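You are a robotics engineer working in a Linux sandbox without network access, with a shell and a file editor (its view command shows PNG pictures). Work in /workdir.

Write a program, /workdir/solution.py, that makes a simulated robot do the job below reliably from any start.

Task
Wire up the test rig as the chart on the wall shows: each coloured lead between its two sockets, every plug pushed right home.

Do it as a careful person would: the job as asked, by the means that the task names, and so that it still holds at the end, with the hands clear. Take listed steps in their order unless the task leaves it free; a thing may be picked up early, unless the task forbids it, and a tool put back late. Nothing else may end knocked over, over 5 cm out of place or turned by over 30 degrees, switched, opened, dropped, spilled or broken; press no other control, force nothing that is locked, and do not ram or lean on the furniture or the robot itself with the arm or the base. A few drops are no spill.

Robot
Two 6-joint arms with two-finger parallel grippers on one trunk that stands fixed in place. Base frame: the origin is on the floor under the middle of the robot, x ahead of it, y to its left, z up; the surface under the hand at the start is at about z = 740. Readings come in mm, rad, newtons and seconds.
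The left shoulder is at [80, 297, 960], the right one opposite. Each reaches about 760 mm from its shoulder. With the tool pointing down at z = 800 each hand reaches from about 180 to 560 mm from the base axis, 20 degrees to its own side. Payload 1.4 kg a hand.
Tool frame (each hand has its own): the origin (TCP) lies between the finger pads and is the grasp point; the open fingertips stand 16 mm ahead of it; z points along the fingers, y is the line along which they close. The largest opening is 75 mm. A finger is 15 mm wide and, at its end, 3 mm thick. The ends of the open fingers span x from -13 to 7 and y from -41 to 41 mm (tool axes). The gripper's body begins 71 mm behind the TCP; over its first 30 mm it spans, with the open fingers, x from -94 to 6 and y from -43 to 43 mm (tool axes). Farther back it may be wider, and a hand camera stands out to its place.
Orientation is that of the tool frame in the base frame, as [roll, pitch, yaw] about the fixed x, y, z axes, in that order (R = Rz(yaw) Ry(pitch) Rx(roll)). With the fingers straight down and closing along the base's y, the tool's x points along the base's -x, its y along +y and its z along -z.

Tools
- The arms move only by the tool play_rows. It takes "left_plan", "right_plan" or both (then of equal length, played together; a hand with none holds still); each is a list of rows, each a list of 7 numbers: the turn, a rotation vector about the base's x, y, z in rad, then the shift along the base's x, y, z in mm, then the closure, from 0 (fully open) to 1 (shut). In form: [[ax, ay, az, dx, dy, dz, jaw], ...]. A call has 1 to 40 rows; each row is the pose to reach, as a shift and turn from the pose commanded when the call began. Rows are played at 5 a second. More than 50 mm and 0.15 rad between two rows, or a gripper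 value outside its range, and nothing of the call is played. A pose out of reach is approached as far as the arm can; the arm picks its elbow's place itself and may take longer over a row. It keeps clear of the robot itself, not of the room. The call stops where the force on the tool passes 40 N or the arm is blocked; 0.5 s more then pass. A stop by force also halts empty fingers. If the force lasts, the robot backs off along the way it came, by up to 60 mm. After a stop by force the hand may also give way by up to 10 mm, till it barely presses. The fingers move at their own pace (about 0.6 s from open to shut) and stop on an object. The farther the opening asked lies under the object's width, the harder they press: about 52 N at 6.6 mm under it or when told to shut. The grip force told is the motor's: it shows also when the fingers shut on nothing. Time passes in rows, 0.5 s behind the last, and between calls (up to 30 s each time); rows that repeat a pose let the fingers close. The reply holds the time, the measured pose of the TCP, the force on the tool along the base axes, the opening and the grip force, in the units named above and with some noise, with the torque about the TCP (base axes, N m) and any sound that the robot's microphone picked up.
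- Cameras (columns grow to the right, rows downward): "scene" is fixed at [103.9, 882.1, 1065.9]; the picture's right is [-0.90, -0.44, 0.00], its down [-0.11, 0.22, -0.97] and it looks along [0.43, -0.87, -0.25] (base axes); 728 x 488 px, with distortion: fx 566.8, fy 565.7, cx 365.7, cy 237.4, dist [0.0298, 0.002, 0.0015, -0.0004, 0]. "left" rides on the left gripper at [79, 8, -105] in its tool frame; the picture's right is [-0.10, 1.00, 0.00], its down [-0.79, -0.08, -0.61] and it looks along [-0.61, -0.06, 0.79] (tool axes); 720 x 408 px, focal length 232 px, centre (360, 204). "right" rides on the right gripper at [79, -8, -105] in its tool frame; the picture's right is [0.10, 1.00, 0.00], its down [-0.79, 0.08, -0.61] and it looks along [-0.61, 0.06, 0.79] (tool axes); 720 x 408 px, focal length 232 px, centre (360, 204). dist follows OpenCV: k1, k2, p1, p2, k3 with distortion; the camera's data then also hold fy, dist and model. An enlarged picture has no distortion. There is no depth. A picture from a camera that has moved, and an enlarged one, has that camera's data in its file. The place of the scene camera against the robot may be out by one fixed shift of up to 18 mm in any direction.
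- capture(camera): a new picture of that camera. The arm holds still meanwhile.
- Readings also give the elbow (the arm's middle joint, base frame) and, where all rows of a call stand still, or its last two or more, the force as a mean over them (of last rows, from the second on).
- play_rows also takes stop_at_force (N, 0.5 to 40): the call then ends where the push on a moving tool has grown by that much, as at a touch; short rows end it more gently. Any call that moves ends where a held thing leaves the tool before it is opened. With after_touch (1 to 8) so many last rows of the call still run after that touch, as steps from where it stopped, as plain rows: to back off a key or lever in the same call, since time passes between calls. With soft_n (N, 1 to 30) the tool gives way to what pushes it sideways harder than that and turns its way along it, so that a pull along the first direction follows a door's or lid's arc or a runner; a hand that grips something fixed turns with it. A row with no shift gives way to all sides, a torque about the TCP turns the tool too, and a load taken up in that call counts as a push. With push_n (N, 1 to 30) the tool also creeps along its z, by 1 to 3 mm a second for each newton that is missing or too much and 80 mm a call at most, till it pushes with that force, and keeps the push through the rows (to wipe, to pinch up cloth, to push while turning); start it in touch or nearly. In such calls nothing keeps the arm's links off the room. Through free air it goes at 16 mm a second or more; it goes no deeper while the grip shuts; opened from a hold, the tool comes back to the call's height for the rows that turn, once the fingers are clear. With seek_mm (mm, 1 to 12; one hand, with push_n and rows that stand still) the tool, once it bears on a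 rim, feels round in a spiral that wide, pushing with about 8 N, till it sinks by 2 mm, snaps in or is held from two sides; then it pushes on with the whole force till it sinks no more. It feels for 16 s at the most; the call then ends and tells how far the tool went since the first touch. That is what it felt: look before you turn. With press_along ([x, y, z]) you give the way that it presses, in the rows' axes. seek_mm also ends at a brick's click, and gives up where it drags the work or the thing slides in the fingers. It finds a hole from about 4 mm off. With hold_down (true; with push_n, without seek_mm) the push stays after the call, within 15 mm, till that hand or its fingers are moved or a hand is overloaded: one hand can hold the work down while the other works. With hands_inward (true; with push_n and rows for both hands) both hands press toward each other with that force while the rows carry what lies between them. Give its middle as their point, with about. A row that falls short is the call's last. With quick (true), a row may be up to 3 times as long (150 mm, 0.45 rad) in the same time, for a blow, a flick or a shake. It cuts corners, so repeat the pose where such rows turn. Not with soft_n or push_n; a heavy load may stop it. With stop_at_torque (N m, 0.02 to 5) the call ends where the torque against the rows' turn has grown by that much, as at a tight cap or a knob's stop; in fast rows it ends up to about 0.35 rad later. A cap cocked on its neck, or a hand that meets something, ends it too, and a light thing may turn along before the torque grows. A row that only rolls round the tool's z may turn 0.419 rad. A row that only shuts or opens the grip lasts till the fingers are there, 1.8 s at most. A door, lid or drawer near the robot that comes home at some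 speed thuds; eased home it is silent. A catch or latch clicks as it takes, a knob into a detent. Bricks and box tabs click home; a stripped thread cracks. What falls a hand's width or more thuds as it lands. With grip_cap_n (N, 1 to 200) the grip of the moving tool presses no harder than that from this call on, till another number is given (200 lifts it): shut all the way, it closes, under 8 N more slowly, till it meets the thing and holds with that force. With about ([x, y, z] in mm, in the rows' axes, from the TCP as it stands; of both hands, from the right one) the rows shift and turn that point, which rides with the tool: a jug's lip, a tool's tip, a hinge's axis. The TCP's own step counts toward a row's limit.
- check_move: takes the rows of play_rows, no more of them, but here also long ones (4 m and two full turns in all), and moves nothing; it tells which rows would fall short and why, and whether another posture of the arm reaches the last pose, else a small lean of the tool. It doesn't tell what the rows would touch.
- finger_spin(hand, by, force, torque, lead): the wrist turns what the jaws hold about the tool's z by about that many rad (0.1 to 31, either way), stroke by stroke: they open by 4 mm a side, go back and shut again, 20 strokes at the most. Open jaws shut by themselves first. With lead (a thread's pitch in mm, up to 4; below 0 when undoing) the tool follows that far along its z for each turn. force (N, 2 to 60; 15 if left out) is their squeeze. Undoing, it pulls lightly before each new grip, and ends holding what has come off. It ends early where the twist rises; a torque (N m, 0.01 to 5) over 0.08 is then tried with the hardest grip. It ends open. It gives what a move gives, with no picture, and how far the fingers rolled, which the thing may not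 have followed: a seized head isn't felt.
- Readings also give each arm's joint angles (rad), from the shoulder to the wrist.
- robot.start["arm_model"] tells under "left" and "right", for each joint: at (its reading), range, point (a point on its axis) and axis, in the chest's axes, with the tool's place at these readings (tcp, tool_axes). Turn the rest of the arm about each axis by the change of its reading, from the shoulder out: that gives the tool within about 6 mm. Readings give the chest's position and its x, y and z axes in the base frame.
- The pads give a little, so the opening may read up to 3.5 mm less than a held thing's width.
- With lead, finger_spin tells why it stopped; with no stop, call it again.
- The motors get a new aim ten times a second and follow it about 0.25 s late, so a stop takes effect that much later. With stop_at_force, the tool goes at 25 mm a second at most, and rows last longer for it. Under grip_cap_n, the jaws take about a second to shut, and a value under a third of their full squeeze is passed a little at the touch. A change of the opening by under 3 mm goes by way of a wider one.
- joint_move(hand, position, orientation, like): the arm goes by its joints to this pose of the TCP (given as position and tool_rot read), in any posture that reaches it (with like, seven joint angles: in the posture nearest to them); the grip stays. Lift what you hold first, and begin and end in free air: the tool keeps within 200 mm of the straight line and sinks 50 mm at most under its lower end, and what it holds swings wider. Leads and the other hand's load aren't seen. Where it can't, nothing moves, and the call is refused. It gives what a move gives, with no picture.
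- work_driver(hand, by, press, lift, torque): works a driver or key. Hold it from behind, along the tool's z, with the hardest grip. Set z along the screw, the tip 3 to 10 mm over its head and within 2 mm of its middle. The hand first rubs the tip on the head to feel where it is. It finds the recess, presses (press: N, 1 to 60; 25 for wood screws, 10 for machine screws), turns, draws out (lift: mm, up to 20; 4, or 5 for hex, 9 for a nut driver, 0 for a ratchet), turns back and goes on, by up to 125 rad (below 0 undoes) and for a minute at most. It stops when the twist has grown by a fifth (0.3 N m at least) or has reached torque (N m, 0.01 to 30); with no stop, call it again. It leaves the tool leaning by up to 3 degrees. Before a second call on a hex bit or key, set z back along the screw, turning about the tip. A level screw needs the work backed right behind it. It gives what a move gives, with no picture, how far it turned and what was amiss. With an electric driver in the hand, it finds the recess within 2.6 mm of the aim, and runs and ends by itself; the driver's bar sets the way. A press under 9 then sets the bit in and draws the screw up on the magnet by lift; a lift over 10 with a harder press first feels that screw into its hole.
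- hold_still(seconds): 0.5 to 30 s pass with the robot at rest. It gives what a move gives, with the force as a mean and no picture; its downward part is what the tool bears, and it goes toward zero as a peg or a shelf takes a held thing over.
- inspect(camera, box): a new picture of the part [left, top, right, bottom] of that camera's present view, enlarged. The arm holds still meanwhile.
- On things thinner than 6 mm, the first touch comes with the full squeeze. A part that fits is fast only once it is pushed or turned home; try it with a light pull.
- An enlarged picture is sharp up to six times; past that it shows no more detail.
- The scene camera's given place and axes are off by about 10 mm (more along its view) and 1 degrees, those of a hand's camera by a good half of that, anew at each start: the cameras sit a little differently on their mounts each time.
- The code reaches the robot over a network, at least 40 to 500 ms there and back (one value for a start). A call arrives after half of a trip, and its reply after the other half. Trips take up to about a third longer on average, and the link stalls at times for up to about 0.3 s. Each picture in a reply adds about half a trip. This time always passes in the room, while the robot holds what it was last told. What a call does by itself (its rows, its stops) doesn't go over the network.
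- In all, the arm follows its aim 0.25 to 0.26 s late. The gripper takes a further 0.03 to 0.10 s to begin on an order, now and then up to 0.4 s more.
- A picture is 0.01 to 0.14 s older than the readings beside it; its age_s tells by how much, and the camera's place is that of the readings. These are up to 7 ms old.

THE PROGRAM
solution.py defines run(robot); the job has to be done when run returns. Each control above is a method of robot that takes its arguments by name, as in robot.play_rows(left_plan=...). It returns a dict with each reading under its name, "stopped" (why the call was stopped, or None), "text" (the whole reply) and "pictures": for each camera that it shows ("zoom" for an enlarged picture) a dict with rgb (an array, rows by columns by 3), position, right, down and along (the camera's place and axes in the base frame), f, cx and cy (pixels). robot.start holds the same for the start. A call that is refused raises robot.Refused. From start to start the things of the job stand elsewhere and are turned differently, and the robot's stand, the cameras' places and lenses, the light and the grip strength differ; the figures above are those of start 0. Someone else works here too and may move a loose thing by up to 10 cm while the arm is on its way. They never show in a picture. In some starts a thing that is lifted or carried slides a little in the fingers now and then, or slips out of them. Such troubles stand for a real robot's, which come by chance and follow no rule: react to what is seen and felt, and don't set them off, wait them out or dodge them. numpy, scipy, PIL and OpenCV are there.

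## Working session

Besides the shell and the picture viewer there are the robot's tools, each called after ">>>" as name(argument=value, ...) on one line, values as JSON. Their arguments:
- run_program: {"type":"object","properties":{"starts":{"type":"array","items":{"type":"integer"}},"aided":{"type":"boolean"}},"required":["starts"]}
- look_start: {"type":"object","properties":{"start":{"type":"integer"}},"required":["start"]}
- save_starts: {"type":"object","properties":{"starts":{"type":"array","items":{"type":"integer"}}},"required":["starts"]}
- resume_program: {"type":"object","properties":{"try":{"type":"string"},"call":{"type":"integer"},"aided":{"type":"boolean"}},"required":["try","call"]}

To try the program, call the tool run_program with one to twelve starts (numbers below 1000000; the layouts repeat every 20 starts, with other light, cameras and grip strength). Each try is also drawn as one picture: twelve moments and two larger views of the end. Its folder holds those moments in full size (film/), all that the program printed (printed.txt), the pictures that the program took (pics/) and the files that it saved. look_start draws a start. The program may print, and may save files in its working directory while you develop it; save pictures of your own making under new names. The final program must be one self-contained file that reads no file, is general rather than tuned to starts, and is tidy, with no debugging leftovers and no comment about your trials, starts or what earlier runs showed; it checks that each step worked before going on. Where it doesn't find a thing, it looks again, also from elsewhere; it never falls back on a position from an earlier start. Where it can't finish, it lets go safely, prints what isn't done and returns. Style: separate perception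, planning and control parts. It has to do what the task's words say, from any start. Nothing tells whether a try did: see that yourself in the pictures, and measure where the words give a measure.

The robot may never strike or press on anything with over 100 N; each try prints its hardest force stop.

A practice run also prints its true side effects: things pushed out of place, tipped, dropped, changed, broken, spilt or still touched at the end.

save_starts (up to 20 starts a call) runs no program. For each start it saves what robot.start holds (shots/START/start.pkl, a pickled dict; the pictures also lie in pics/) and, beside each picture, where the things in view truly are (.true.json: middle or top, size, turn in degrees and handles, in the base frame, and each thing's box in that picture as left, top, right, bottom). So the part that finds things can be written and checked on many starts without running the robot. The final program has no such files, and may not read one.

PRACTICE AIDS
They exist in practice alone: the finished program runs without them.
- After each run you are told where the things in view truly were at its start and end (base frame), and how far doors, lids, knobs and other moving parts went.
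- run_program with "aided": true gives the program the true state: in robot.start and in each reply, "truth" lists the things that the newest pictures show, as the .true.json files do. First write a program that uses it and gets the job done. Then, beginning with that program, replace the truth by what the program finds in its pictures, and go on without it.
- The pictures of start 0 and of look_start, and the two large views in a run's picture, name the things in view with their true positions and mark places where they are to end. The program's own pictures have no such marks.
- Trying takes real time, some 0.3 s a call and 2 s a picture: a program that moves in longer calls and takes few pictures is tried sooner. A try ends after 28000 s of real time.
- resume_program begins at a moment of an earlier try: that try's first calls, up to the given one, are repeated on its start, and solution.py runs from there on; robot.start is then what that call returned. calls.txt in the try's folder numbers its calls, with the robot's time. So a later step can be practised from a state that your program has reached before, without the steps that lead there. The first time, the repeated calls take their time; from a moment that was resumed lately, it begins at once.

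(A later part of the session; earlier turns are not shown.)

View /workdir/v/m.png

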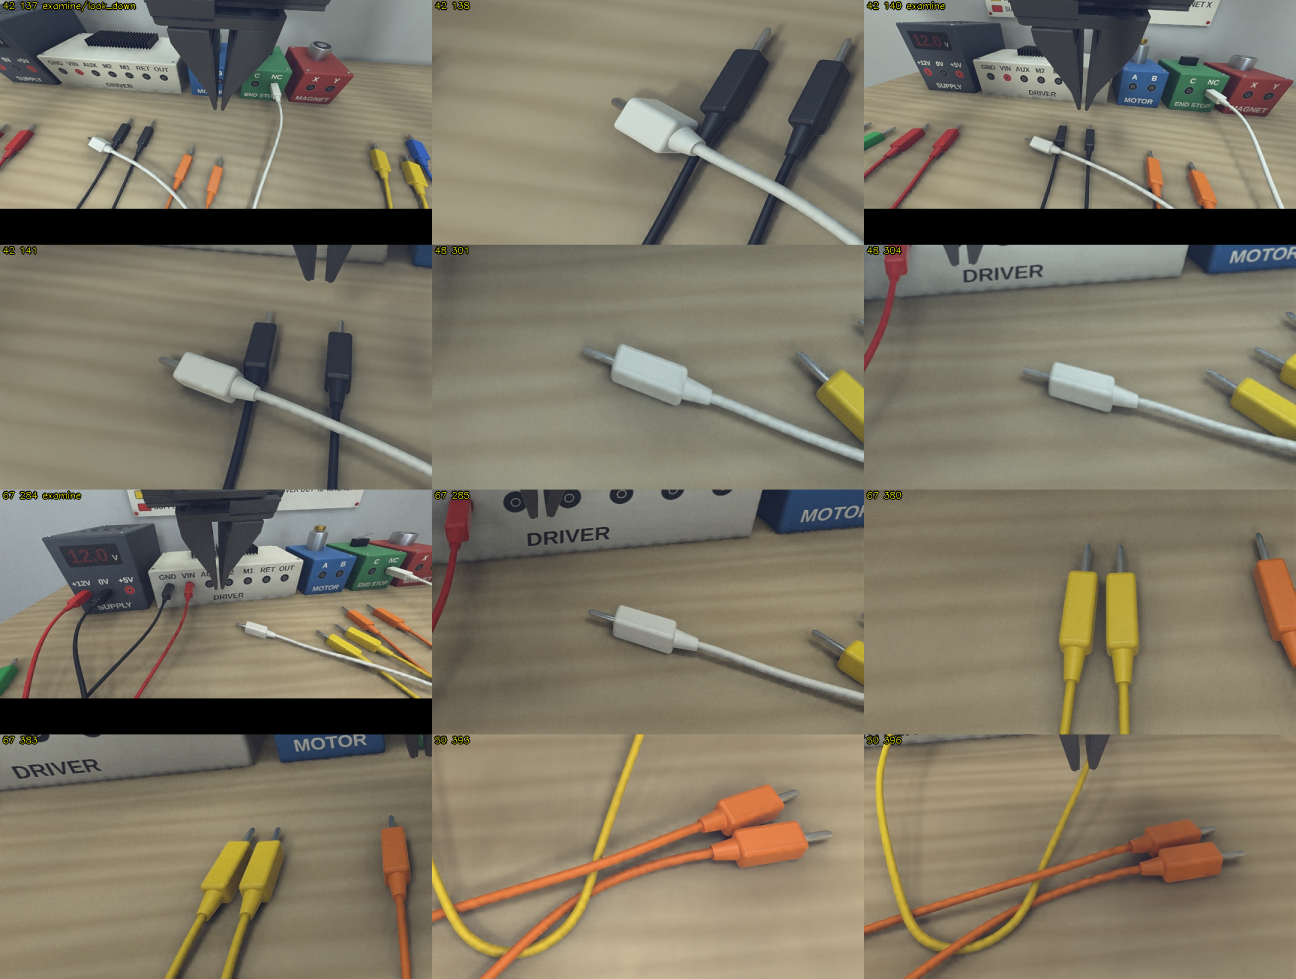

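```bash
cd /workdir && ls && wc -l src/*.py && cat build.sh stub.py dev.py ed.py
```

```text
__pycache__
an1.py
an10.py
an11.py
an2.py
an3.py
an4.py
an5.py
an6.py
an7.py
an8.py
an9.py
bak
build.sh
data.py
dev.py
devlib.py
ed.py
exp.py
fit1.py
kin.py
lay.py
main.py
mkviews.py
mont.py
mv.py
pics
poses.pkl
rp.py
runs
shots
show.py
solution.py
src
start0
stat.sh
stub.py
sv.py
t1.py
t10.py
t11.py
t12.py
t13.py
t2.py
t3.py
t4.py
t5.py
t6.py
t7.py
t8.py
t9.py
tr.sh
v
views11.pkl
vw.py
   88 src/a_base.py
  263 src/b_rig.py
  170 src/c_hand.py
  212 src/d_plugs.py
  133 src/e_held.py
   58 src/f_chart.py
  242 src/g_plan.py
  209 src/h_arm.py
   74 src/k_job.py
  393 src/m_job.py
 1842 total
#!/bin/sh
cd /workdir; cat src/[a-z]_*.py > main.py
import sys; sys.path.insert(0,'/workdir')
import dev
def run(robot): dev.go(robot)
"""development wrapper: logs a trace, saves views and checkpoints"""
import sys,time,pickle,traceback,functools,io
sys.path.insert(0,'/workdir')
import numpy as np, main
from main import *
from devlib import Log,keep,restore
np.set_printoptions(precision=1,suppress=True,linewidth=200)
class Dev:
    def __init__(s,robot,offset=0):
        s.robot=Log(robot);s.robot.n=offset;s.views=[];s.stack=[];s.f=open('trace.txt','w');s.ck=0;s.t0=time.time();s.npic=0
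        d=s
        def wrap_(cls,name,after=None,before=None,show=True):
            f=getattr(cls,name)
            @functools.wraps(f)
            def g(*a,**k):
                d.stack.append(name)
                if before: before(*a,**k)
                try: r=f(*a,**k)
                except Trouble as e:
                    if not getattr(e,'said',0): d.say('TROUBLE',e);e.said=1
                    raise
                finally: d.stack.pop()
                if after: after(r,*a,**k)
                return r
            setattr(cls,name,g)
        s.wrap=wrap_
        def snapped(v,arm,box=None):
            d.views.append(dict(n=d.robot.n,view=v,stack=tuple(d.stack),side=arm.side,zoom=box is not None,arm=arm,tool=arm.tool,opening=arm.opening,info=dict(d.info),truth=d.robot.last.get('truth'),k=d.npic,rig=arm.calibration.rig(),mount=arm.calibration.mount()));d.npic+=1
            for e in d.views[-5:-4]: e['view']=d.slim(e['view'])
        s.info={};s.limit=offset+950
        wrap_(Arm,'snap',snapped)
        def played(r,arm,*a,**k):
            if d.robot.n>d.limit: raise RuntimeError('call limit')
            if not r: d.say('STOP',d.stack[-2:],(d.robot.last['stopped'] or d.robot.last['text'])[:110])
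            snd=[l for l in d.robot.last['text'].split('\n') if 'heard' in l.lower() and l.strip()!='heard: snap']
            if snd: d.say('SOUND',snd)
        wrap_(Arm,'play',played)
        def rel(arm,point): return apply(arm.tool,point)-[0,SOCKETS[d.info['socket'],1],42]
        def pushed(r,arm,poses,forces,point): d.say(' push %.0f'%max(forces),d.pre,'->',rel(arm,point),'w',arm.opening,'SNAP' if 'snap' in d.robot.last['text'] else '')
        def prepush(arm,poses,forces,point): d.pre=rel(arm,point)
        wrap_(Arm,'push',pushed,prepush)
        def moved(r,arm,goal,way):
            if d.stack[-1:]==['settle']: d.res.append(round(float(np.linalg.norm(np.cross(difference(goal,arm.tool)[:3],way))),1))
        d.res=[]
        wrap_(Arm,'approach',moved)
        def settled(r,*a,**k):
            if len(d.res)>1: d.say('  settle',d.res)
            d.res=[]
        wrap_(Arm,'settle',settled)
        def desc(f): return '(%.0f %.0f %.1f) yaw %.0f pitch %.0f'%(*f[:3,3],np.degrees(np.arctan2(f[1,0],f[0,0])),np.degrees(np.arcsin(f[2,0])))
        def preex(job,arm,plug): d.info=dict(colour=plug.colour)
        wrap_(Job,'examine',lambda r,job,arm,plug:r is None and d.say('EXAMINE none',plug.colour,desc(plug.frame),[desc(p.frame) for p in job.bench.lying[plug.colour]]),preex)
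        def spaced(r,views,flat): d.info['fit']=r;d.views[-1]['info']['fit']=r;d.views[-3]['info']['fit']=r;d.views[-1]['info']['flat']=flat;d.share=r[1]
        wrap_(main,'plug_in_space',spaced);d.share=0
        def picked(r,job,arm,plug,hold):
            if not r: return d.say('BLOCKED',plug.colour,desc(plug.frame),'share %.2f'%d.share)
            d.info['held']=job.load.held;d.say('PICK',arm.side,plug.colour,desc(plug.frame),'share %.2f'%d.share,'held',(difference(job.load.held,inverse(hold))*[1,1,1,57,57,57])[[0,2,4]],'w',arm.opening)
        wrap_(Job,'pick',picked);wrap_(Job,'draw_out',lambda r,job,plug:d.say('DRAWN',plug.colour,desc(plug.frame)))
        wrap_(Arm,'grip',lambda r,arm,o:o==IDLE_OPENING and d.stack[-1:]!=['draw_out'] and arm.squeeze>=1 and d.say('PINCH',arm.opening,arm.squeeze))
        wrap_(Job,'insert',None,lambda job,arm,socket:d.info.update(socket=socket))
        wrap_(Job,'inspect',lambda r,job,s:d.say('INSPECT',s,'gap %.1f roll %.0f q %.2f'%(d.seat[0],np.degrees(d.seat[1]),d.seat[2])),lambda job,s:d.info.update(socket=s))
        wrap_(main,'seated_plug',lambda r,*a:setattr(d,'seat',r))
        wrap_(main,'held_plug',lambda r,v,f:d.say(' INSERT',d.info['socket'],'roll %.0f'%np.degrees(np.arcsin(f[2,1])),'seen dz %.1f pitch %.0f'%(apply(inverse(f)@r,PIN_TIP)[2],np.degrees(np.arcsin((inverse(f)@r)[2,0])))))
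        wrap_(Job,'lay_down',lambda r,job,arm,spot:d.say(' LAID',desc(spot)))
        def keep_(job,name):
            class P(pickle.Pickler):
                def persistent_id(s,o): return 'robot' if o is d.robot else None
            job.__dict__.pop("prepare",None)
            with open(name+'.ck','wb') as f: P(f).dump(job)
        wrap_(Job,'next_lead',None,lambda job,left:(keep_(job,f'ck{d.robot.n}'),setattr(d,'nsch',0)))
        wrap_(Job,'check_all',None,lambda job:keep_(job,f'ck{d.robot.n}'))
        def sched(S,job,colours):
            d.nsch+=1
            if d.nsch==2: d.say('PLAN %.1f'%S.cost,' '.join((str({k:int(v) for k,v in S.moves[c].items()}) if c in S.moves else '')+c for c in S.order),{c[:3]:[int(y) for y in v] for c,v in S.lying.items()})
        wrap_(Job,'schedule',sched)
        wrap_(Job,'prepare',lambda r,job:d.say('RIG',job.arms[0].calibration.state[:4]*[1,1,1,57],job.arms[1].calibration.state[:4]*[1,1,1,57]))
        for n in 'overview read_wiring look look_down push_home search feel'.split():
            wrap_(Job,n)
        for n in ('locate','locate_by_shape'):
            wrap_(main,n,lambda r,*a,n=n,**k:r or d.say(' ',n,'FAILED',d.stack[-2:]))
    def slim(s,v):
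        return dict(camera=v.camera,lens=v.lens,hidden=np.packbits(v.hidden)) if not isinstance(v,dict) else v
    def say(s,*a): print(s.robot.n,'%.0fs'%s.robot.last['time_s'],*a,file=s.f,flush=True)
    def finish(s):
        for e in s.views: e['view']=s.slim(e['view']);e.pop('arm')
        pickle.dump(s.views,open('views.pkl','wb'));s.robot.save();s.say('END real %.0f'%(time.time()-s.t0))
def resync(job,run,call):
    L=pickle.load(open(run+'/log.pkl','rb'))
    for arm in job.arms:
        side=arm.side
        def tool(r): return pose(Rotation.from_euler('xyz',r[side+'_tool_rot']).as_matrix(),r[side+'_position'])
        cmd=tool(L[0]['r'])
        for e in L[1:call+1]:
            p=e['kw'].get(side+'_plan')
            if p: cmd=tool(e['r']) if e['r']['stopped'] else nudged(cmd,np.roll(p[-1][:6],3));job.busy=arm;arm.jaw=p[-1][6]
        arm.command=cmd;arm.read(arm.robot.start)
    job.bench.doubts={c:[] for c in COLOURS}
def go(robot,body=None,ck=None,offset=0):
    d=Dev(robot,offset)
    try:
        job=Job(d.robot) if ck is None else restore(ck,d.robot)
        if ck: job.prepare=lambda:None
        body(job,d) if body else job.run()
    except Exception: d.say(traceback.format_exc());print(traceback.format_exc()[-600:])
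    finally: d.finish()
def sub(f,a,b):
    f='src/'+f+'.py';s=open(f).read();assert s.count(a)==1,(f,a,s.count(a));open(f,'w').write(s.replace(a,b))
def between(f,a,b,new):
    f='src/'+f+'.py';s=open(f).read();i=s.index(a);j=s.index(b,i) if b else len(s);open(f,'w').write(s[:i]+new+s[j:])
```

```bash
cd /workdir && cat src/a_base.py src/g_plan.py src/h_arm.py
```

```text
"""Wire up the test rig as the chart on the wall shows.

Lengths are in mm. Unless a name says otherwise, places are in the rig frame: its origin lies on
the bench under the driver's middle socket, x points into the boxes, y to the left and z up.
"""
import itertools
from dataclasses import dataclass, field

import cv2
import numpy as np
from scipy import ndimage
from scipy.optimize import least_squares
from scipy.spatial.transform import Rotation

# ----------------------------------------------------------------------------------------------
# The shapes of things
# ----------------------------------------------------------------------------------------------

# name: (middle y, width, top z, sockets from left to right)
BOXES = {
    "SUPPLY": (190.0, 102.0, 127.0, ("+12V", "0V", "+5V")),
    "DRIVER": (0.0, 248.0, 71.0, ("GND", "VIN", "AUX", "M2", "M1", "RET", "OUT")),
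    "MOTOR": (-180.0, 75.0, 71.0, ("A", "B")),
    "END STOP": (-274.0, 75.0, 71.0, ("C", "NC")),
    "MAGNET": (-368.0, 75.0, 71.0, ("X", "Y")),
}
SOCKET_PITCH, SOCKET_HEIGHT, RING_RADIUS = 32.0, 42.0, 7.0
SOCKET_NAMES = [f"{box} {label}" for box, spec in BOXES.items() for label in spec[3]]
SOCKETS = np.array([[0.0, middle + SOCKET_PITCH * ((len(labels) - 1) / 2 - i), SOCKET_HEIGHT]
                    for middle, _, _, labels in BOXES.values() for i in range(len(labels))])
EDGE_DEPTH = 1.0                                 # the rounded edges lie this far behind the rings
FOOT = 2.0                                       # the boxes stand this far above the bench
BENCH_Z = 740.0                                  # in the base frame
X, Y, Z = np.eye(3)


class Trouble(Exception):
    """A step did not work."""


# ----------------------------------------------------------------------------------------------
# Geometry
# ----------------------------------------------------------------------------------------------

def pose(rotation=np.eye(3), position=(0, 0, 0)):
    matrix = np.eye(4)
    matrix[:3, :3], matrix[:3, 3] = rotation, position
    return matrix


def turn(vector):
    return cv2.Rodrigues(np.asarray(vector, float))[0]


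def turn_vector(rotation):
    return Rotation.from_matrix(rotation).as_rotvec()


def inverse(matrix):
    return pose(matrix[:3, :3].T, -matrix[:3, :3].T @ matrix[:3, 3])


def apply(matrix, points):
    return np.asarray(points, float) @ matrix[:3, :3].T + matrix[:3, 3]


def nudged(matrix, step):
    """The pose shifted by step[:3] and turned about its own origin by step[3:]."""
    return pose(turn(step[3:]) @ matrix[:3, :3], matrix[:3, 3] + step[:3])


def shifted(matrix, shift):
    return pose(matrix[:3, :3], matrix[:3, 3] + shift)


def difference(goal, start):
    """The step for which nudged(start, step) is goal."""
    return np.r_[goal[:3, 3] - start[:3, 3], turn_vector(goal[:3, :3] @ start[:3, :3].T)]


def unit(vector):
    return vector / np.maximum(np.linalg.norm(vector, axis=-1, keepdims=True), 1e-9)


def wrap(angle):
    return (angle + np.pi) % (2 * np.pi) - np.pi


# ----------------------------------------------------------------------------------------------
# Planning: poses and holds
# ----------------------------------------------------------------------------------------------

FINGERS_DOWN = np.diag([-1.0, 1.0, -1.0])
TILTS = np.radians([40.0, 32.0, 24.0])           # the fingers lean forward, so the palm clears the boxes
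IDLE_OPENING, PICK_OPENING, RELEASE_OPENING = 3.0, 24.0, 20.0
TRAVEL_HEIGHT = 115.0
PIN_TIP = X * (BODY[0] + PIN_LENGTH)
CAMERA_HOUSING = [(x, y, z) for x in (60, 105) for y in (-30, 30) for z in (-90, -130)]


def hand_pose(position, yaw, tilt):
    """A tool pose whose fingers point down, tilted forward and then turned about the vertical."""
    return pose(turn(Z * yaw) @ turn(-Y * tilt) @ FINGERS_DOWN, position)


def at_height(matrix, height):
    return shifted(matrix, Z * (height - matrix[2, 3]))


def grasp(tilt, reverse=False):
    """The tool's pose in a plug's frame, with the fingertips level with the plug's underside."""
    back = 7.0 + FINGERTIP[2] * np.sin(tilt)
    height = FINGERTIP[2] * np.cos(tilt) + FINGERTIP[0] * abs(np.sin(tilt)) + 0.8 - BODY[2]
    return level_frame((0, 0, 0), np.pi * reverse) @ hand_pose((-back, 0, height), 0, tilt)


def hand_points(opening):
    corners = [np.array(part, float) for part in finger_parts(opening) + [PALM, CAMERA_HOUSING]]
    return np.concatenate([((2 * part + part[:, None]) / 3).reshape(-1, 3) for part in corners])


def clear_of_rig(tool, plugged=(), opening=PICK_OPENING):
    """Whether the hand keeps clear of the bench, the boxes with their knobs and these sockets' plugs."""
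    x, y, z = apply(tool, hand_points(opening)).T
    hits = z < -3
    for middle, width, top, _ in BOXES.values():
        hits |= (np.abs(y - middle) < width / 2 + 5) & (((x > -5) & (z < top + 5)) | ((x > 10) & (z < 110)))
    for socket in plugged:
        hits |= (x > -30) & (np.abs(y - SOCKETS[socket, 1]) < 7) & (np.abs(z - SOCKET_HEIGHT) < 7)
    return not hits.any()


def within_reach(arm, goal):
    """The goal, moved toward the arm's own side and away from its shoulder as far as need be."""
    for shift in sorted(itertools.product(range(0, 121, 30), range(0, 400, 20)), key=np.linalg.norm):
        moved = shifted(goal, [shift[0], shift[1] * arm.outward, 0])
        if arm.reaches(moved) and clear_of_rig(moved):
            return moved
    raise Trouble(f"the {arm.side} arm does not get near {goal[:3, 3].round()}")


def side_view(arm, plug):
    """A tool pose from which the camera sees a plug's flank, and the rig behind it."""
    x, y, _ = plug.place

    def worth(goal):
        sight = unit((plug.place - (goal @ arm.calibration.mount())[:3, 3]) * [1, 1, 0])
        return abs(sight @ plug.frame[:3, 1]) - 0.002 * abs(goal[1, 3] - y)

    return max((within_reach(arm, hand_pose((min(x - 10, -60), y + aside, 90), 0, np.radians(25)))
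                for aside in (-90, -50, 0, 50, 90)), key=worth)


def can_pick(arm, frame, hold, plugged):
    tool = frame @ hold
    return clear_of_rig(tool, plugged) and arm.reaches(tool, at_height(tool, TRAVEL_HEIGHT))


def seat_for(arm, socket, hold, plugged):
    """The frame in which an arm can push a plug home, or None. Rolling the plug lengthens its reach."""
    for spare, roll in itertools.product((25.0, 0.0), np.radians([0, 10, 20, 30])):
        seat = in_socket(socket, 0.0, -arm.outward * roll)
        tool = seat @ hold
        beyond = shifted(tool, -spare * arm.outward * Y)
        if (clear_of_rig(tool, set(plugged) - {socket}, RELEASE_OPENING)
                and arm.reaches(shifted(beyond, 10 * X), at_height(shifted(beyond, -30 * X), TRAVEL_HEIGHT))):
            return seat
    return None


def strain(arm, place):
    """How far an arm has to reach across, to prefer the nearer arm."""
    return max(0.0, 100.0 - arm.outward * apply(arm.calibration.rig(), place)[1])


# ----------------------------------------------------------------------------------------------
# Planning: errands
# ----------------------------------------------------------------------------------------------

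LOOP_MARGIN = 25.0                               # a plug has to lie this far beside a finished lead


@dataclass
class Errand:
    """An arm takes a plug with a hold and brings it to a socket, or else to a spot on the bench."""
    arm: object
    hold: np.ndarray
    socket: int = None
    spot: np.ndarray = None


def clearance(y, loops):
    """How far this y lies beside the loops that hang between these pairs of sockets."""
    gaps = [np.maximum(SOCKETS[pair, 1].min() - y, y - SOCKETS[pair, 1].max()) for pair in loops]
    return np.min(gaps + [np.full(np.shape(y), np.inf)], axis=0)


def first_end(plugs, sockets):
    """Which plug to bring to which socket: it should draw its cable out, not cross it or pull it taut."""
    middle = np.mean([plug.place[1] for plug in plugs])

    def cost(pair):
        way = SOCKETS[pair[1], 1] - pair[0].place[1]
        away = way * (np.sign(pair[0].place[1] - middle) or np.sign(way))
        return max(80 - away, away - 180, 0) + 0.1 * abs(way)

    return min(itertools.product(plugs, sockets), key=cost)


def direct_errand(arms, frame, socket, plugged):
    """How one arm can bring a plug to the socket, or None."""
    for hold in map(grasp, TILTS):
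        able = [arm for arm in arms
                if can_pick(arm, frame, hold, plugged) and seat_for(arm, socket, hold, plugged) is not None]
        if able:
            arm = min(able, key=lambda arm: strain(arm, frame[:3, 3]) + strain(arm, SOCKETS[socket]))
            return Errand(arm, hold, socket)
    return None


def laying_errand(arms, plug, y, loops, bench, plugged, serves=lambda spot: True):
    """How an arm can lay a plug down on a free spot near this y that serves the purpose, or None."""
    spots = np.array([level_frame((x, y + aside, BODY[2]), yaw) for x in np.arange(-80, -201, -20)
                      for aside in np.arange(-300, 301, 10) for yaw in np.radians([0, -25, 25, -50, 50, -90, 90])])
    xs, ys, yaws = spots[:, 0, 3], spots[:, 1, 3], np.arctan2(spots[:, 1, 0], spots[:, 0, 0])
    trailing = np.clip((ys - plug.place[1]) / 400, -0.5, 0.5)
    costs = (500 * bench.clutter(spots) + 40 * np.abs(yaws - trailing) + np.abs(ys - y) + 0.3 * np.abs(xs + 100)
             + 10 * np.clip(LOOP_MARGIN + 6 - clearance(ys, loops), 0, 30))
    takes = [(arm, grasp(tilt, reverse)) for reverse in (False, True) for tilt in np.radians([40, 25, 10])
             for arm in sorted(arms, key=lambda arm: strain(arm, plug.place) + strain(arm, Y * y))
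             if can_pick(arm, plug.frame, grasp(tilt, reverse), plugged)]
    second_best = None
    for arm, hold in takes[:3]:
        overreach = np.array([max(0.0, strain(arm, spot[:3, 3]) - 220) for spot in spots])
        for spot in spots[np.argsort(costs + 3 * overreach)[:250]]:
            if can_pick(arm, spot, hold, plugged):
                if serves(spot):
                    return Errand(arm, hold, spot=spot)
                second_best = second_best or Errand(arm, hold, spot=spot)
    return second_best


def cable_hold(arms, plug, bench, plugged):
    """For a plug that can't be grasped: an arm, its tool pose on the cable and a pull to a freer place."""
    flat = level_frame((*plug.place[:2], BODY[2]), plug.yaw)
    left, right = (bench.clutter(flat[None], range(-30, 15, 3), side * np.arange(10, 28, 2)) for side in (1, -1))
    pull = 45 * unit(flat[:3, 1] * (1 if left < right else -1) - X * (0.7 if plug.place[0] > -120 else 0))
    spots = np.array([flat @ pose(position=-X * back) for back in (20, 30, 40, 50)])
    crowding = bench.clutter(spots, range(-10, 2, 2), (-16, -13, -10, -7, 7, 10, 13, 16)) + [0, 0.03, 0.06, 0.1]
    for spot, reverse, tilt, arm in itertools.product(spots[np.argsort(crowding)], (False, True), TILTS[::2],
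                                                      sorted(arms, key=lambda arm: strain(arm, plug.place))):
        if all(can_pick(arm, end, grasp(tilt, reverse), plugged) for end in (spot, shifted(spot, pull))):
            return arm, spot @ grasp(tilt, reverse), pull
    raise Trouble(f"no arm can take the {plug.colour} plug")


def socket_errand(arms, plug, socket, loops, bench, plugged):
    """The next errand on a plug's way to its socket, or None."""
    def direct(frame):
        return direct_errand(arms, frame, socket, plugged)

    return direct(plug.frame) or laying_errand(arms, plug, SOCKETS[socket, 1], loops, bench, plugged, direct)


# ----------------------------------------------------------------------------------------------
# Planning: the order of the leads
# ----------------------------------------------------------------------------------------------

class Schedule:
    """An order of work in which no finished lead comes to hang over plugs that are still to be taken.

    Leads that would be in the way are laid aside first. Only the places along the bench count here.
    """

    BERTHS = np.arange(-520.0, 296.0, 5.0)       # where the middle of a lead may be laid
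    PLUGS = np.array([-21.0, 21.0])              # its plugs then lie to either side
    PICK_REACH, PUSH_REACH = 115.0, 170.0        # how far an arm works beyond the robot's middle

    def __init__(self, wiring, lying, robot_y):
        """lying: the plugs' ys for each lead that is left to do."""
        self.wiring, self.lying, self.robot_y = wiring, lying, robot_y
        self.finished = [colour for colour in wiring if colour not in lying]
        self.shade = {colour: clearance(self.BERTHS, [pair]) < LOOP_MARGIN + self.PLUGS[1] + 3
                      for colour, pair in wiring.items()}
        self.cost = np.inf
        for order in itertools.permutations(lying):
            self.consider(order)

    def drag(self, start, end):
        """The cost of carrying a plug so far that it drags the other one after it."""
        return np.abs(end - start) / 1000 + (np.maximum(np.abs(end - start) - 180, 0) / 80) ** 2

    def one_arm(self, start, end, reach):
        start, end = start - self.robot_y, end - self.robot_y
        return ((start > -self.PICK_REACH) & (end > -reach)) | ((start < self.PICK_REACH) & (end < reach))

    def wiring_cost(self, colour, y, shaded):
        """A hand-over by way of the bench costs more where finished leads hang over it."""
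        ends = SOCKETS[self.wiring[colour], 1]
        room = (~shaded & (np.abs(self.BERTHS - self.robot_y) < self.PICK_REACH)).any()
        return (np.minimum(*(self.drag(y, end) for end in ends))
                + sum(~self.one_arm(y, end, self.PUSH_REACH) for end in ends) * (1.2 if room else 5.0))

    def consider(self, order):
        """Play an order through, and keep it if it is the best so far."""
        shades = np.cumsum([np.zeros(len(self.BERTHS))] + [self.shade[c] for c in self.finished + list(order)], 0)
        shaded = dict(zip(order, shades[len(self.finished):] > 0))
        ys, cost, moves = dict(self.lying), 0.0, {}
        for i, colour in enumerate(order):
            for other in order[i + 1:]:
                if clearance(ys[other], [self.wiring[colour]]).min() >= LOOP_MARGIN:
                    continue
                start = np.mean(ys[other])
                neighbours = np.concatenate([ys[c] for c in order[i:] if c != other])
                barred = (shaded[other] | ~self.one_arm(start, self.BERTHS, self.PICK_REACH)
                          | (np.abs(self.BERTHS - neighbours[:, None]) < self.PLUGS[1] + 30).any(0))
                covered = sum((start - y) * (self.BERTHS - y) < 0
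                              for y in (np.mean(ys[c]) for c in order[i:order.index(other)]))
                costs = np.where(barred, np.inf, 2 + self.drag(start, self.BERTHS) + 0.7 * covered)
                best = np.argmin(costs + self.wiring_cost(other, self.BERTHS, shaded[other]))
                cost += min(costs[best], 12.0)
                if costs[best] < 12:
                    ys[other] = self.BERTHS[best] + self.PLUGS
                    moves.setdefault(colour, {})[other] = self.BERTHS[best]
            cost += self.wiring_cost(colour, np.mean(ys[colour]), shaded[colour])
            if cost >= self.cost:
                return
        self.cost, self.order, self.moves = cost, order, moves


# ----------------------------------------------------------------------------------------------
# Control: one arm
# ----------------------------------------------------------------------------------------------

def given_camera(picture):
    axes = np.transpose([picture["right"], picture["down"], picture["along"]])
    return pose(Rotation.from_matrix(axes).as_matrix(), picture["position"])


def eased_line(stops, pace):
    """Poses along straight lines through the stops, at most `pace` apart and closer near the ends."""
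    steps = [difference(b, a) for a, b in zip(stops, stops[1:])]
    lengths = np.cumsum([0] + [max(np.linalg.norm(s[:3]), 330 * np.linalg.norm(s[3:]), 1e-3) for s in steps])
    left, poses = 0.0, []
    while left < lengths[-1]:
        place = lengths[-1] - left
        i = min(np.searchsorted(lengths, place), len(steps)) - 1
        poses.append(nudged(stops[i], steps[i] * (place - lengths[i]) / (lengths[i + 1] - lengths[i])))
        left += min(pace, 3.0 + 0.8 * left, 10.0 + 0.4 * place)
    return poses[::-1]


class Friction:
    """How far each joint's command has to lead for the joint to move: bias + band * direction."""

    def __init__(self):
        self.state = np.c_[np.zeros(6), np.radians([0.4, 1.2, 1.2, 0.9, 0.7, 0.9])]
        self.covariance = np.tile(np.diag(np.radians([0.5, 0.3]) ** 2), (6, 1, 1))

    def lead(self, direction):
        return self.state[:, 0] + self.state[:, 1] * direction

    def forget(self, bias, band):
        self.covariance[:, 0, 0] += bias ** 2
        self.covariance[:, 1, 1] += band ** 2

    def learn(self, direction, lead):
        for j in np.flatnonzero(np.abs(direction) == 1):
            seen = np.array([1.0, direction[j]])
            gain = self.covariance[j] @ seen / (seen @ self.covariance[j] @ seen + np.radians(0.07) ** 2)
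            self.state[j] += gain * (lead[j] - self.state[j] @ seen)
            self.covariance[j] -= np.outer(gain, seen @ self.covariance[j])
        self.state[:, 1] = np.clip(self.state[:, 1], 0.002, 0.06)


class Arm:
    """Moves a hand to poses in the rig frame, and takes its pictures."""

    STIFFNESS = np.array([80.0, 80.0, 80.0, 10.0, 10.0, 10.0]) * 1000      # N mm per rad

    def __init__(self, robot, side):
        self.robot, self.side = robot, side
        self.outward = 1 if side == "left" else -1
        self.chain = Chain(robot.start, side)
        self.friction = Friction()
        self.command, self.command_known = self.read(robot.start), True
        self.jaw, self.heard_snap = 0.0, False
        self.whole_picture = robot.start["pictures"][side]
        self.calibration = Calibration(self.chain, inverse(self.command) @ given_camera(self.whole_picture))

    def ask(self, control, **arguments):
        try:
            return control(**arguments)
        except self.robot.Refused as refusal:
            raise Trouble(f"the robot refuses: {refusal}") from refusal

    def read(self, reply):
        """Take in a reply's readings; returns the tool's pose as read."""
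        def reading(name):
            return np.array(reply[f"{self.side}_{name}"], float)

        tool = pose(Rotation.from_euler("xyz", reading("tool_rot")).as_matrix(), reading("position"))
        coarse = reading("joint angles")[Chain.JOINTS]
        fine = self.chain.solve(tool, coarse)
        self.joints = coarse if fine is None or np.abs(fine - coarse).max() > 0.1 else fine
        self.opening, self.squeeze = float(reading("grip_width")), float(reading("gripper_force"))
        return tool

    @property
    def tool(self):
        return self.calibration.tool(self.joints)

    def from_base(self, tool):
        return inverse(self.calibration.rig()) @ tool

    def reaches(self, *goals):
        """Whether the hand can work at all these poses."""
        joints = self.chain.home
        for goal in goals:
            joints = self.calibration.joints_for(goal, joints)
            if joints is None or self.chain.slack(joints) < 0.08 or joints[2] < 0.8:
                return False
        return True

    def snap(self, box=None):
        """A picture from the hand's camera, placed as well as the calibration can tell."""
        if box is None:
            picture = self.ask(self.robot.capture, camera=self.side)["pictures"][self.side]
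        else:
            picture = self.ask(self.robot.inspect, camera=self.side, box=[round(v) for v in box])["pictures"]["zoom"]
        self.calibration.moved_to(self.joints)
        view = View(picture, self.calibration.mount())
        view.hidden = cover(view, finger_parts(self.opening) + [PALM], picture["f"] / 100)
        view.camera = self.calibration.camera(self.joints)
        return view

    def zoom(self, points, width):
        """An enlarged picture, so many pixels wide or more, of where these points should be."""
        view = View(self.whole_picture, self.calibration.camera(self.joints))
        size, pixels = np.array(view.rgb.shape[1::-1]), view.project(np.reshape(points, (-1, 3)))
        half = size / 2 * min(1.0, max(width / size[0], *np.ptp(pixels, axis=0) / size))
        middle = np.clip((pixels.min(0) + pixels.max(0)) / 2, half, size - half)
        return self.snap([*middle - half, *middle + half])

    def joint_path(self, poses):
        path = [self.joints]
        for goal in poses:
            joints = self.calibration.joints_for(goal, path[-1])
            if joints is not None and self.chain.slack(joints) > 0:
                path.append(joints)
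            elif goal is poses[-1]:
                raise Trouble(f"the {self.side} arm does not reach {goal[:3, 3].round()}")
        return path[1:]

    def lead(self, path):
        """The aims that make the joints follow a path despite friction, and their last directions."""
        direction, before, aims = np.zeros(6), self.joints, []
        for joints in path:
            turning = np.abs(joints - before) > 2e-4
            direction = np.where(turning, np.sign(joints - before), direction)
            before = np.where(turning, joints, before)
            aims.append(joints + self.friction.lead(direction))
        return aims, direction

    def play(self, aims, opening=None):
        """Send the joints' aims as rows. Returns whether all of them were played."""
        self.jaw = self.jaw if opening is None else 1 - opening / FULL_OPENING
        poses = [self.command]
        for aim in aims:
            last = poses[-1]
            step = difference(self.chain.forward(aim)[0], last)
            parts = int(max(np.linalg.norm(step[:3]) / 49, np.linalg.norm(step[3:]) / 0.147)) + 1
            poses += [nudged(last, step * (k + 1) / parts) for k in range(parts)]
        for first in range(1, len(poses), 40):
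            batch = poses[first:first + 40]
            rows = [[*np.roll(difference(goal, self.command), 3).tolist(), float(self.jaw)] for goal in batch]
            reply = self.ask(self.robot.play_rows, **{f"{self.side}_plan": rows})
            self.command, tool = batch[-1], self.read(reply)
            self.heard_snap |= "snap" in reply["text"]
            if reply["stopped"] or "out of reach" in reply["text"]:
                self.command, self.command_known = tool, False
                return False
        return True

    def follow(self, path, opening=None, touching=False):
        """Take the joints along a path, and learn their friction from where they come to rest."""
        aims, direction = self.lead(path)
        travel = np.abs(path[-1] - self.joints).max()
        if not self.play(aims + aims[-1:], opening):
            raise Trouble(f"the {self.side} arm was stopped on its way")
        self.friction.forget(0.0005 + 0.008 * min(travel, 0.5), 0.0005)
        if touching:
            return
        if self.command_known:
            self.friction.learn(direction, aims[-1] - self.joints)
        else:
            self.command = self.chain.forward(self.joints + self.friction.lead(direction))[0]
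            self.command_known = True
            self.friction.forget(0.004, 0.0)

    def move(self, *goals, pace=40.0, **options):
        """Go through the goals along straight lines, `pace` mm a row, and end gently."""
        self.follow(self.joint_path(eased_line([self.tool, *goals], pace)), **options)

    def approach(self, goal, way):
        """Come to a goal with a run-up along `way`.

        Each joint then bears on the same side of its friction and its play as when the hand goes on.
        """
        end, beyond = (self.joint_path([place])[0] for place in (goal, shifted(goal, 8 * way)))
        run_up = np.sign(beyond - end) * np.maximum(np.abs(beyond - end), 0.012)
        self.friction.forget(0.0015, 0.0005)
        self.follow([end - share * run_up for share in (0.7, 1, 1, 1, 0.8, 0.6, 0.4, 0.25, 0.1, 0)])

    def settle(self, goal, way, point, tolerance):
        """Approach a goal, and again until a point that rides with the tool is on the right line."""
        for _ in range(4):
            self.approach(goal, way)
            if np.linalg.norm(np.cross(apply(self.tool, point) - apply(goal, point), way)) < tolerance:
                break

    def push(self, poses, forces, point):
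        """Follow the poses, one a row, while a point that rides with the tool pushes along x.

        Each joint's aim leads by what its share of the force bends it, so the wrist keeps its angle.
        """
        path = self.joint_path(poses)
        aims, _ = self.lead(path)
        for aim, joints, force in zip(aims, path, forces):
            tool, jacobian = self.chain.forward(joints)
            along = force * self.calibration.rig()[:3, 0]
            aim += jacobian.T @ np.r_[along, np.cross(tool[:3, :3] @ point, along)] / self.STIFFNESS
        return self.play(aims)

    def grip(self, opening):
        """Open or shut the fingers, with the joints at ease."""
        self.play([self.joints + self.friction.lead(0)] * 3, opening)
```

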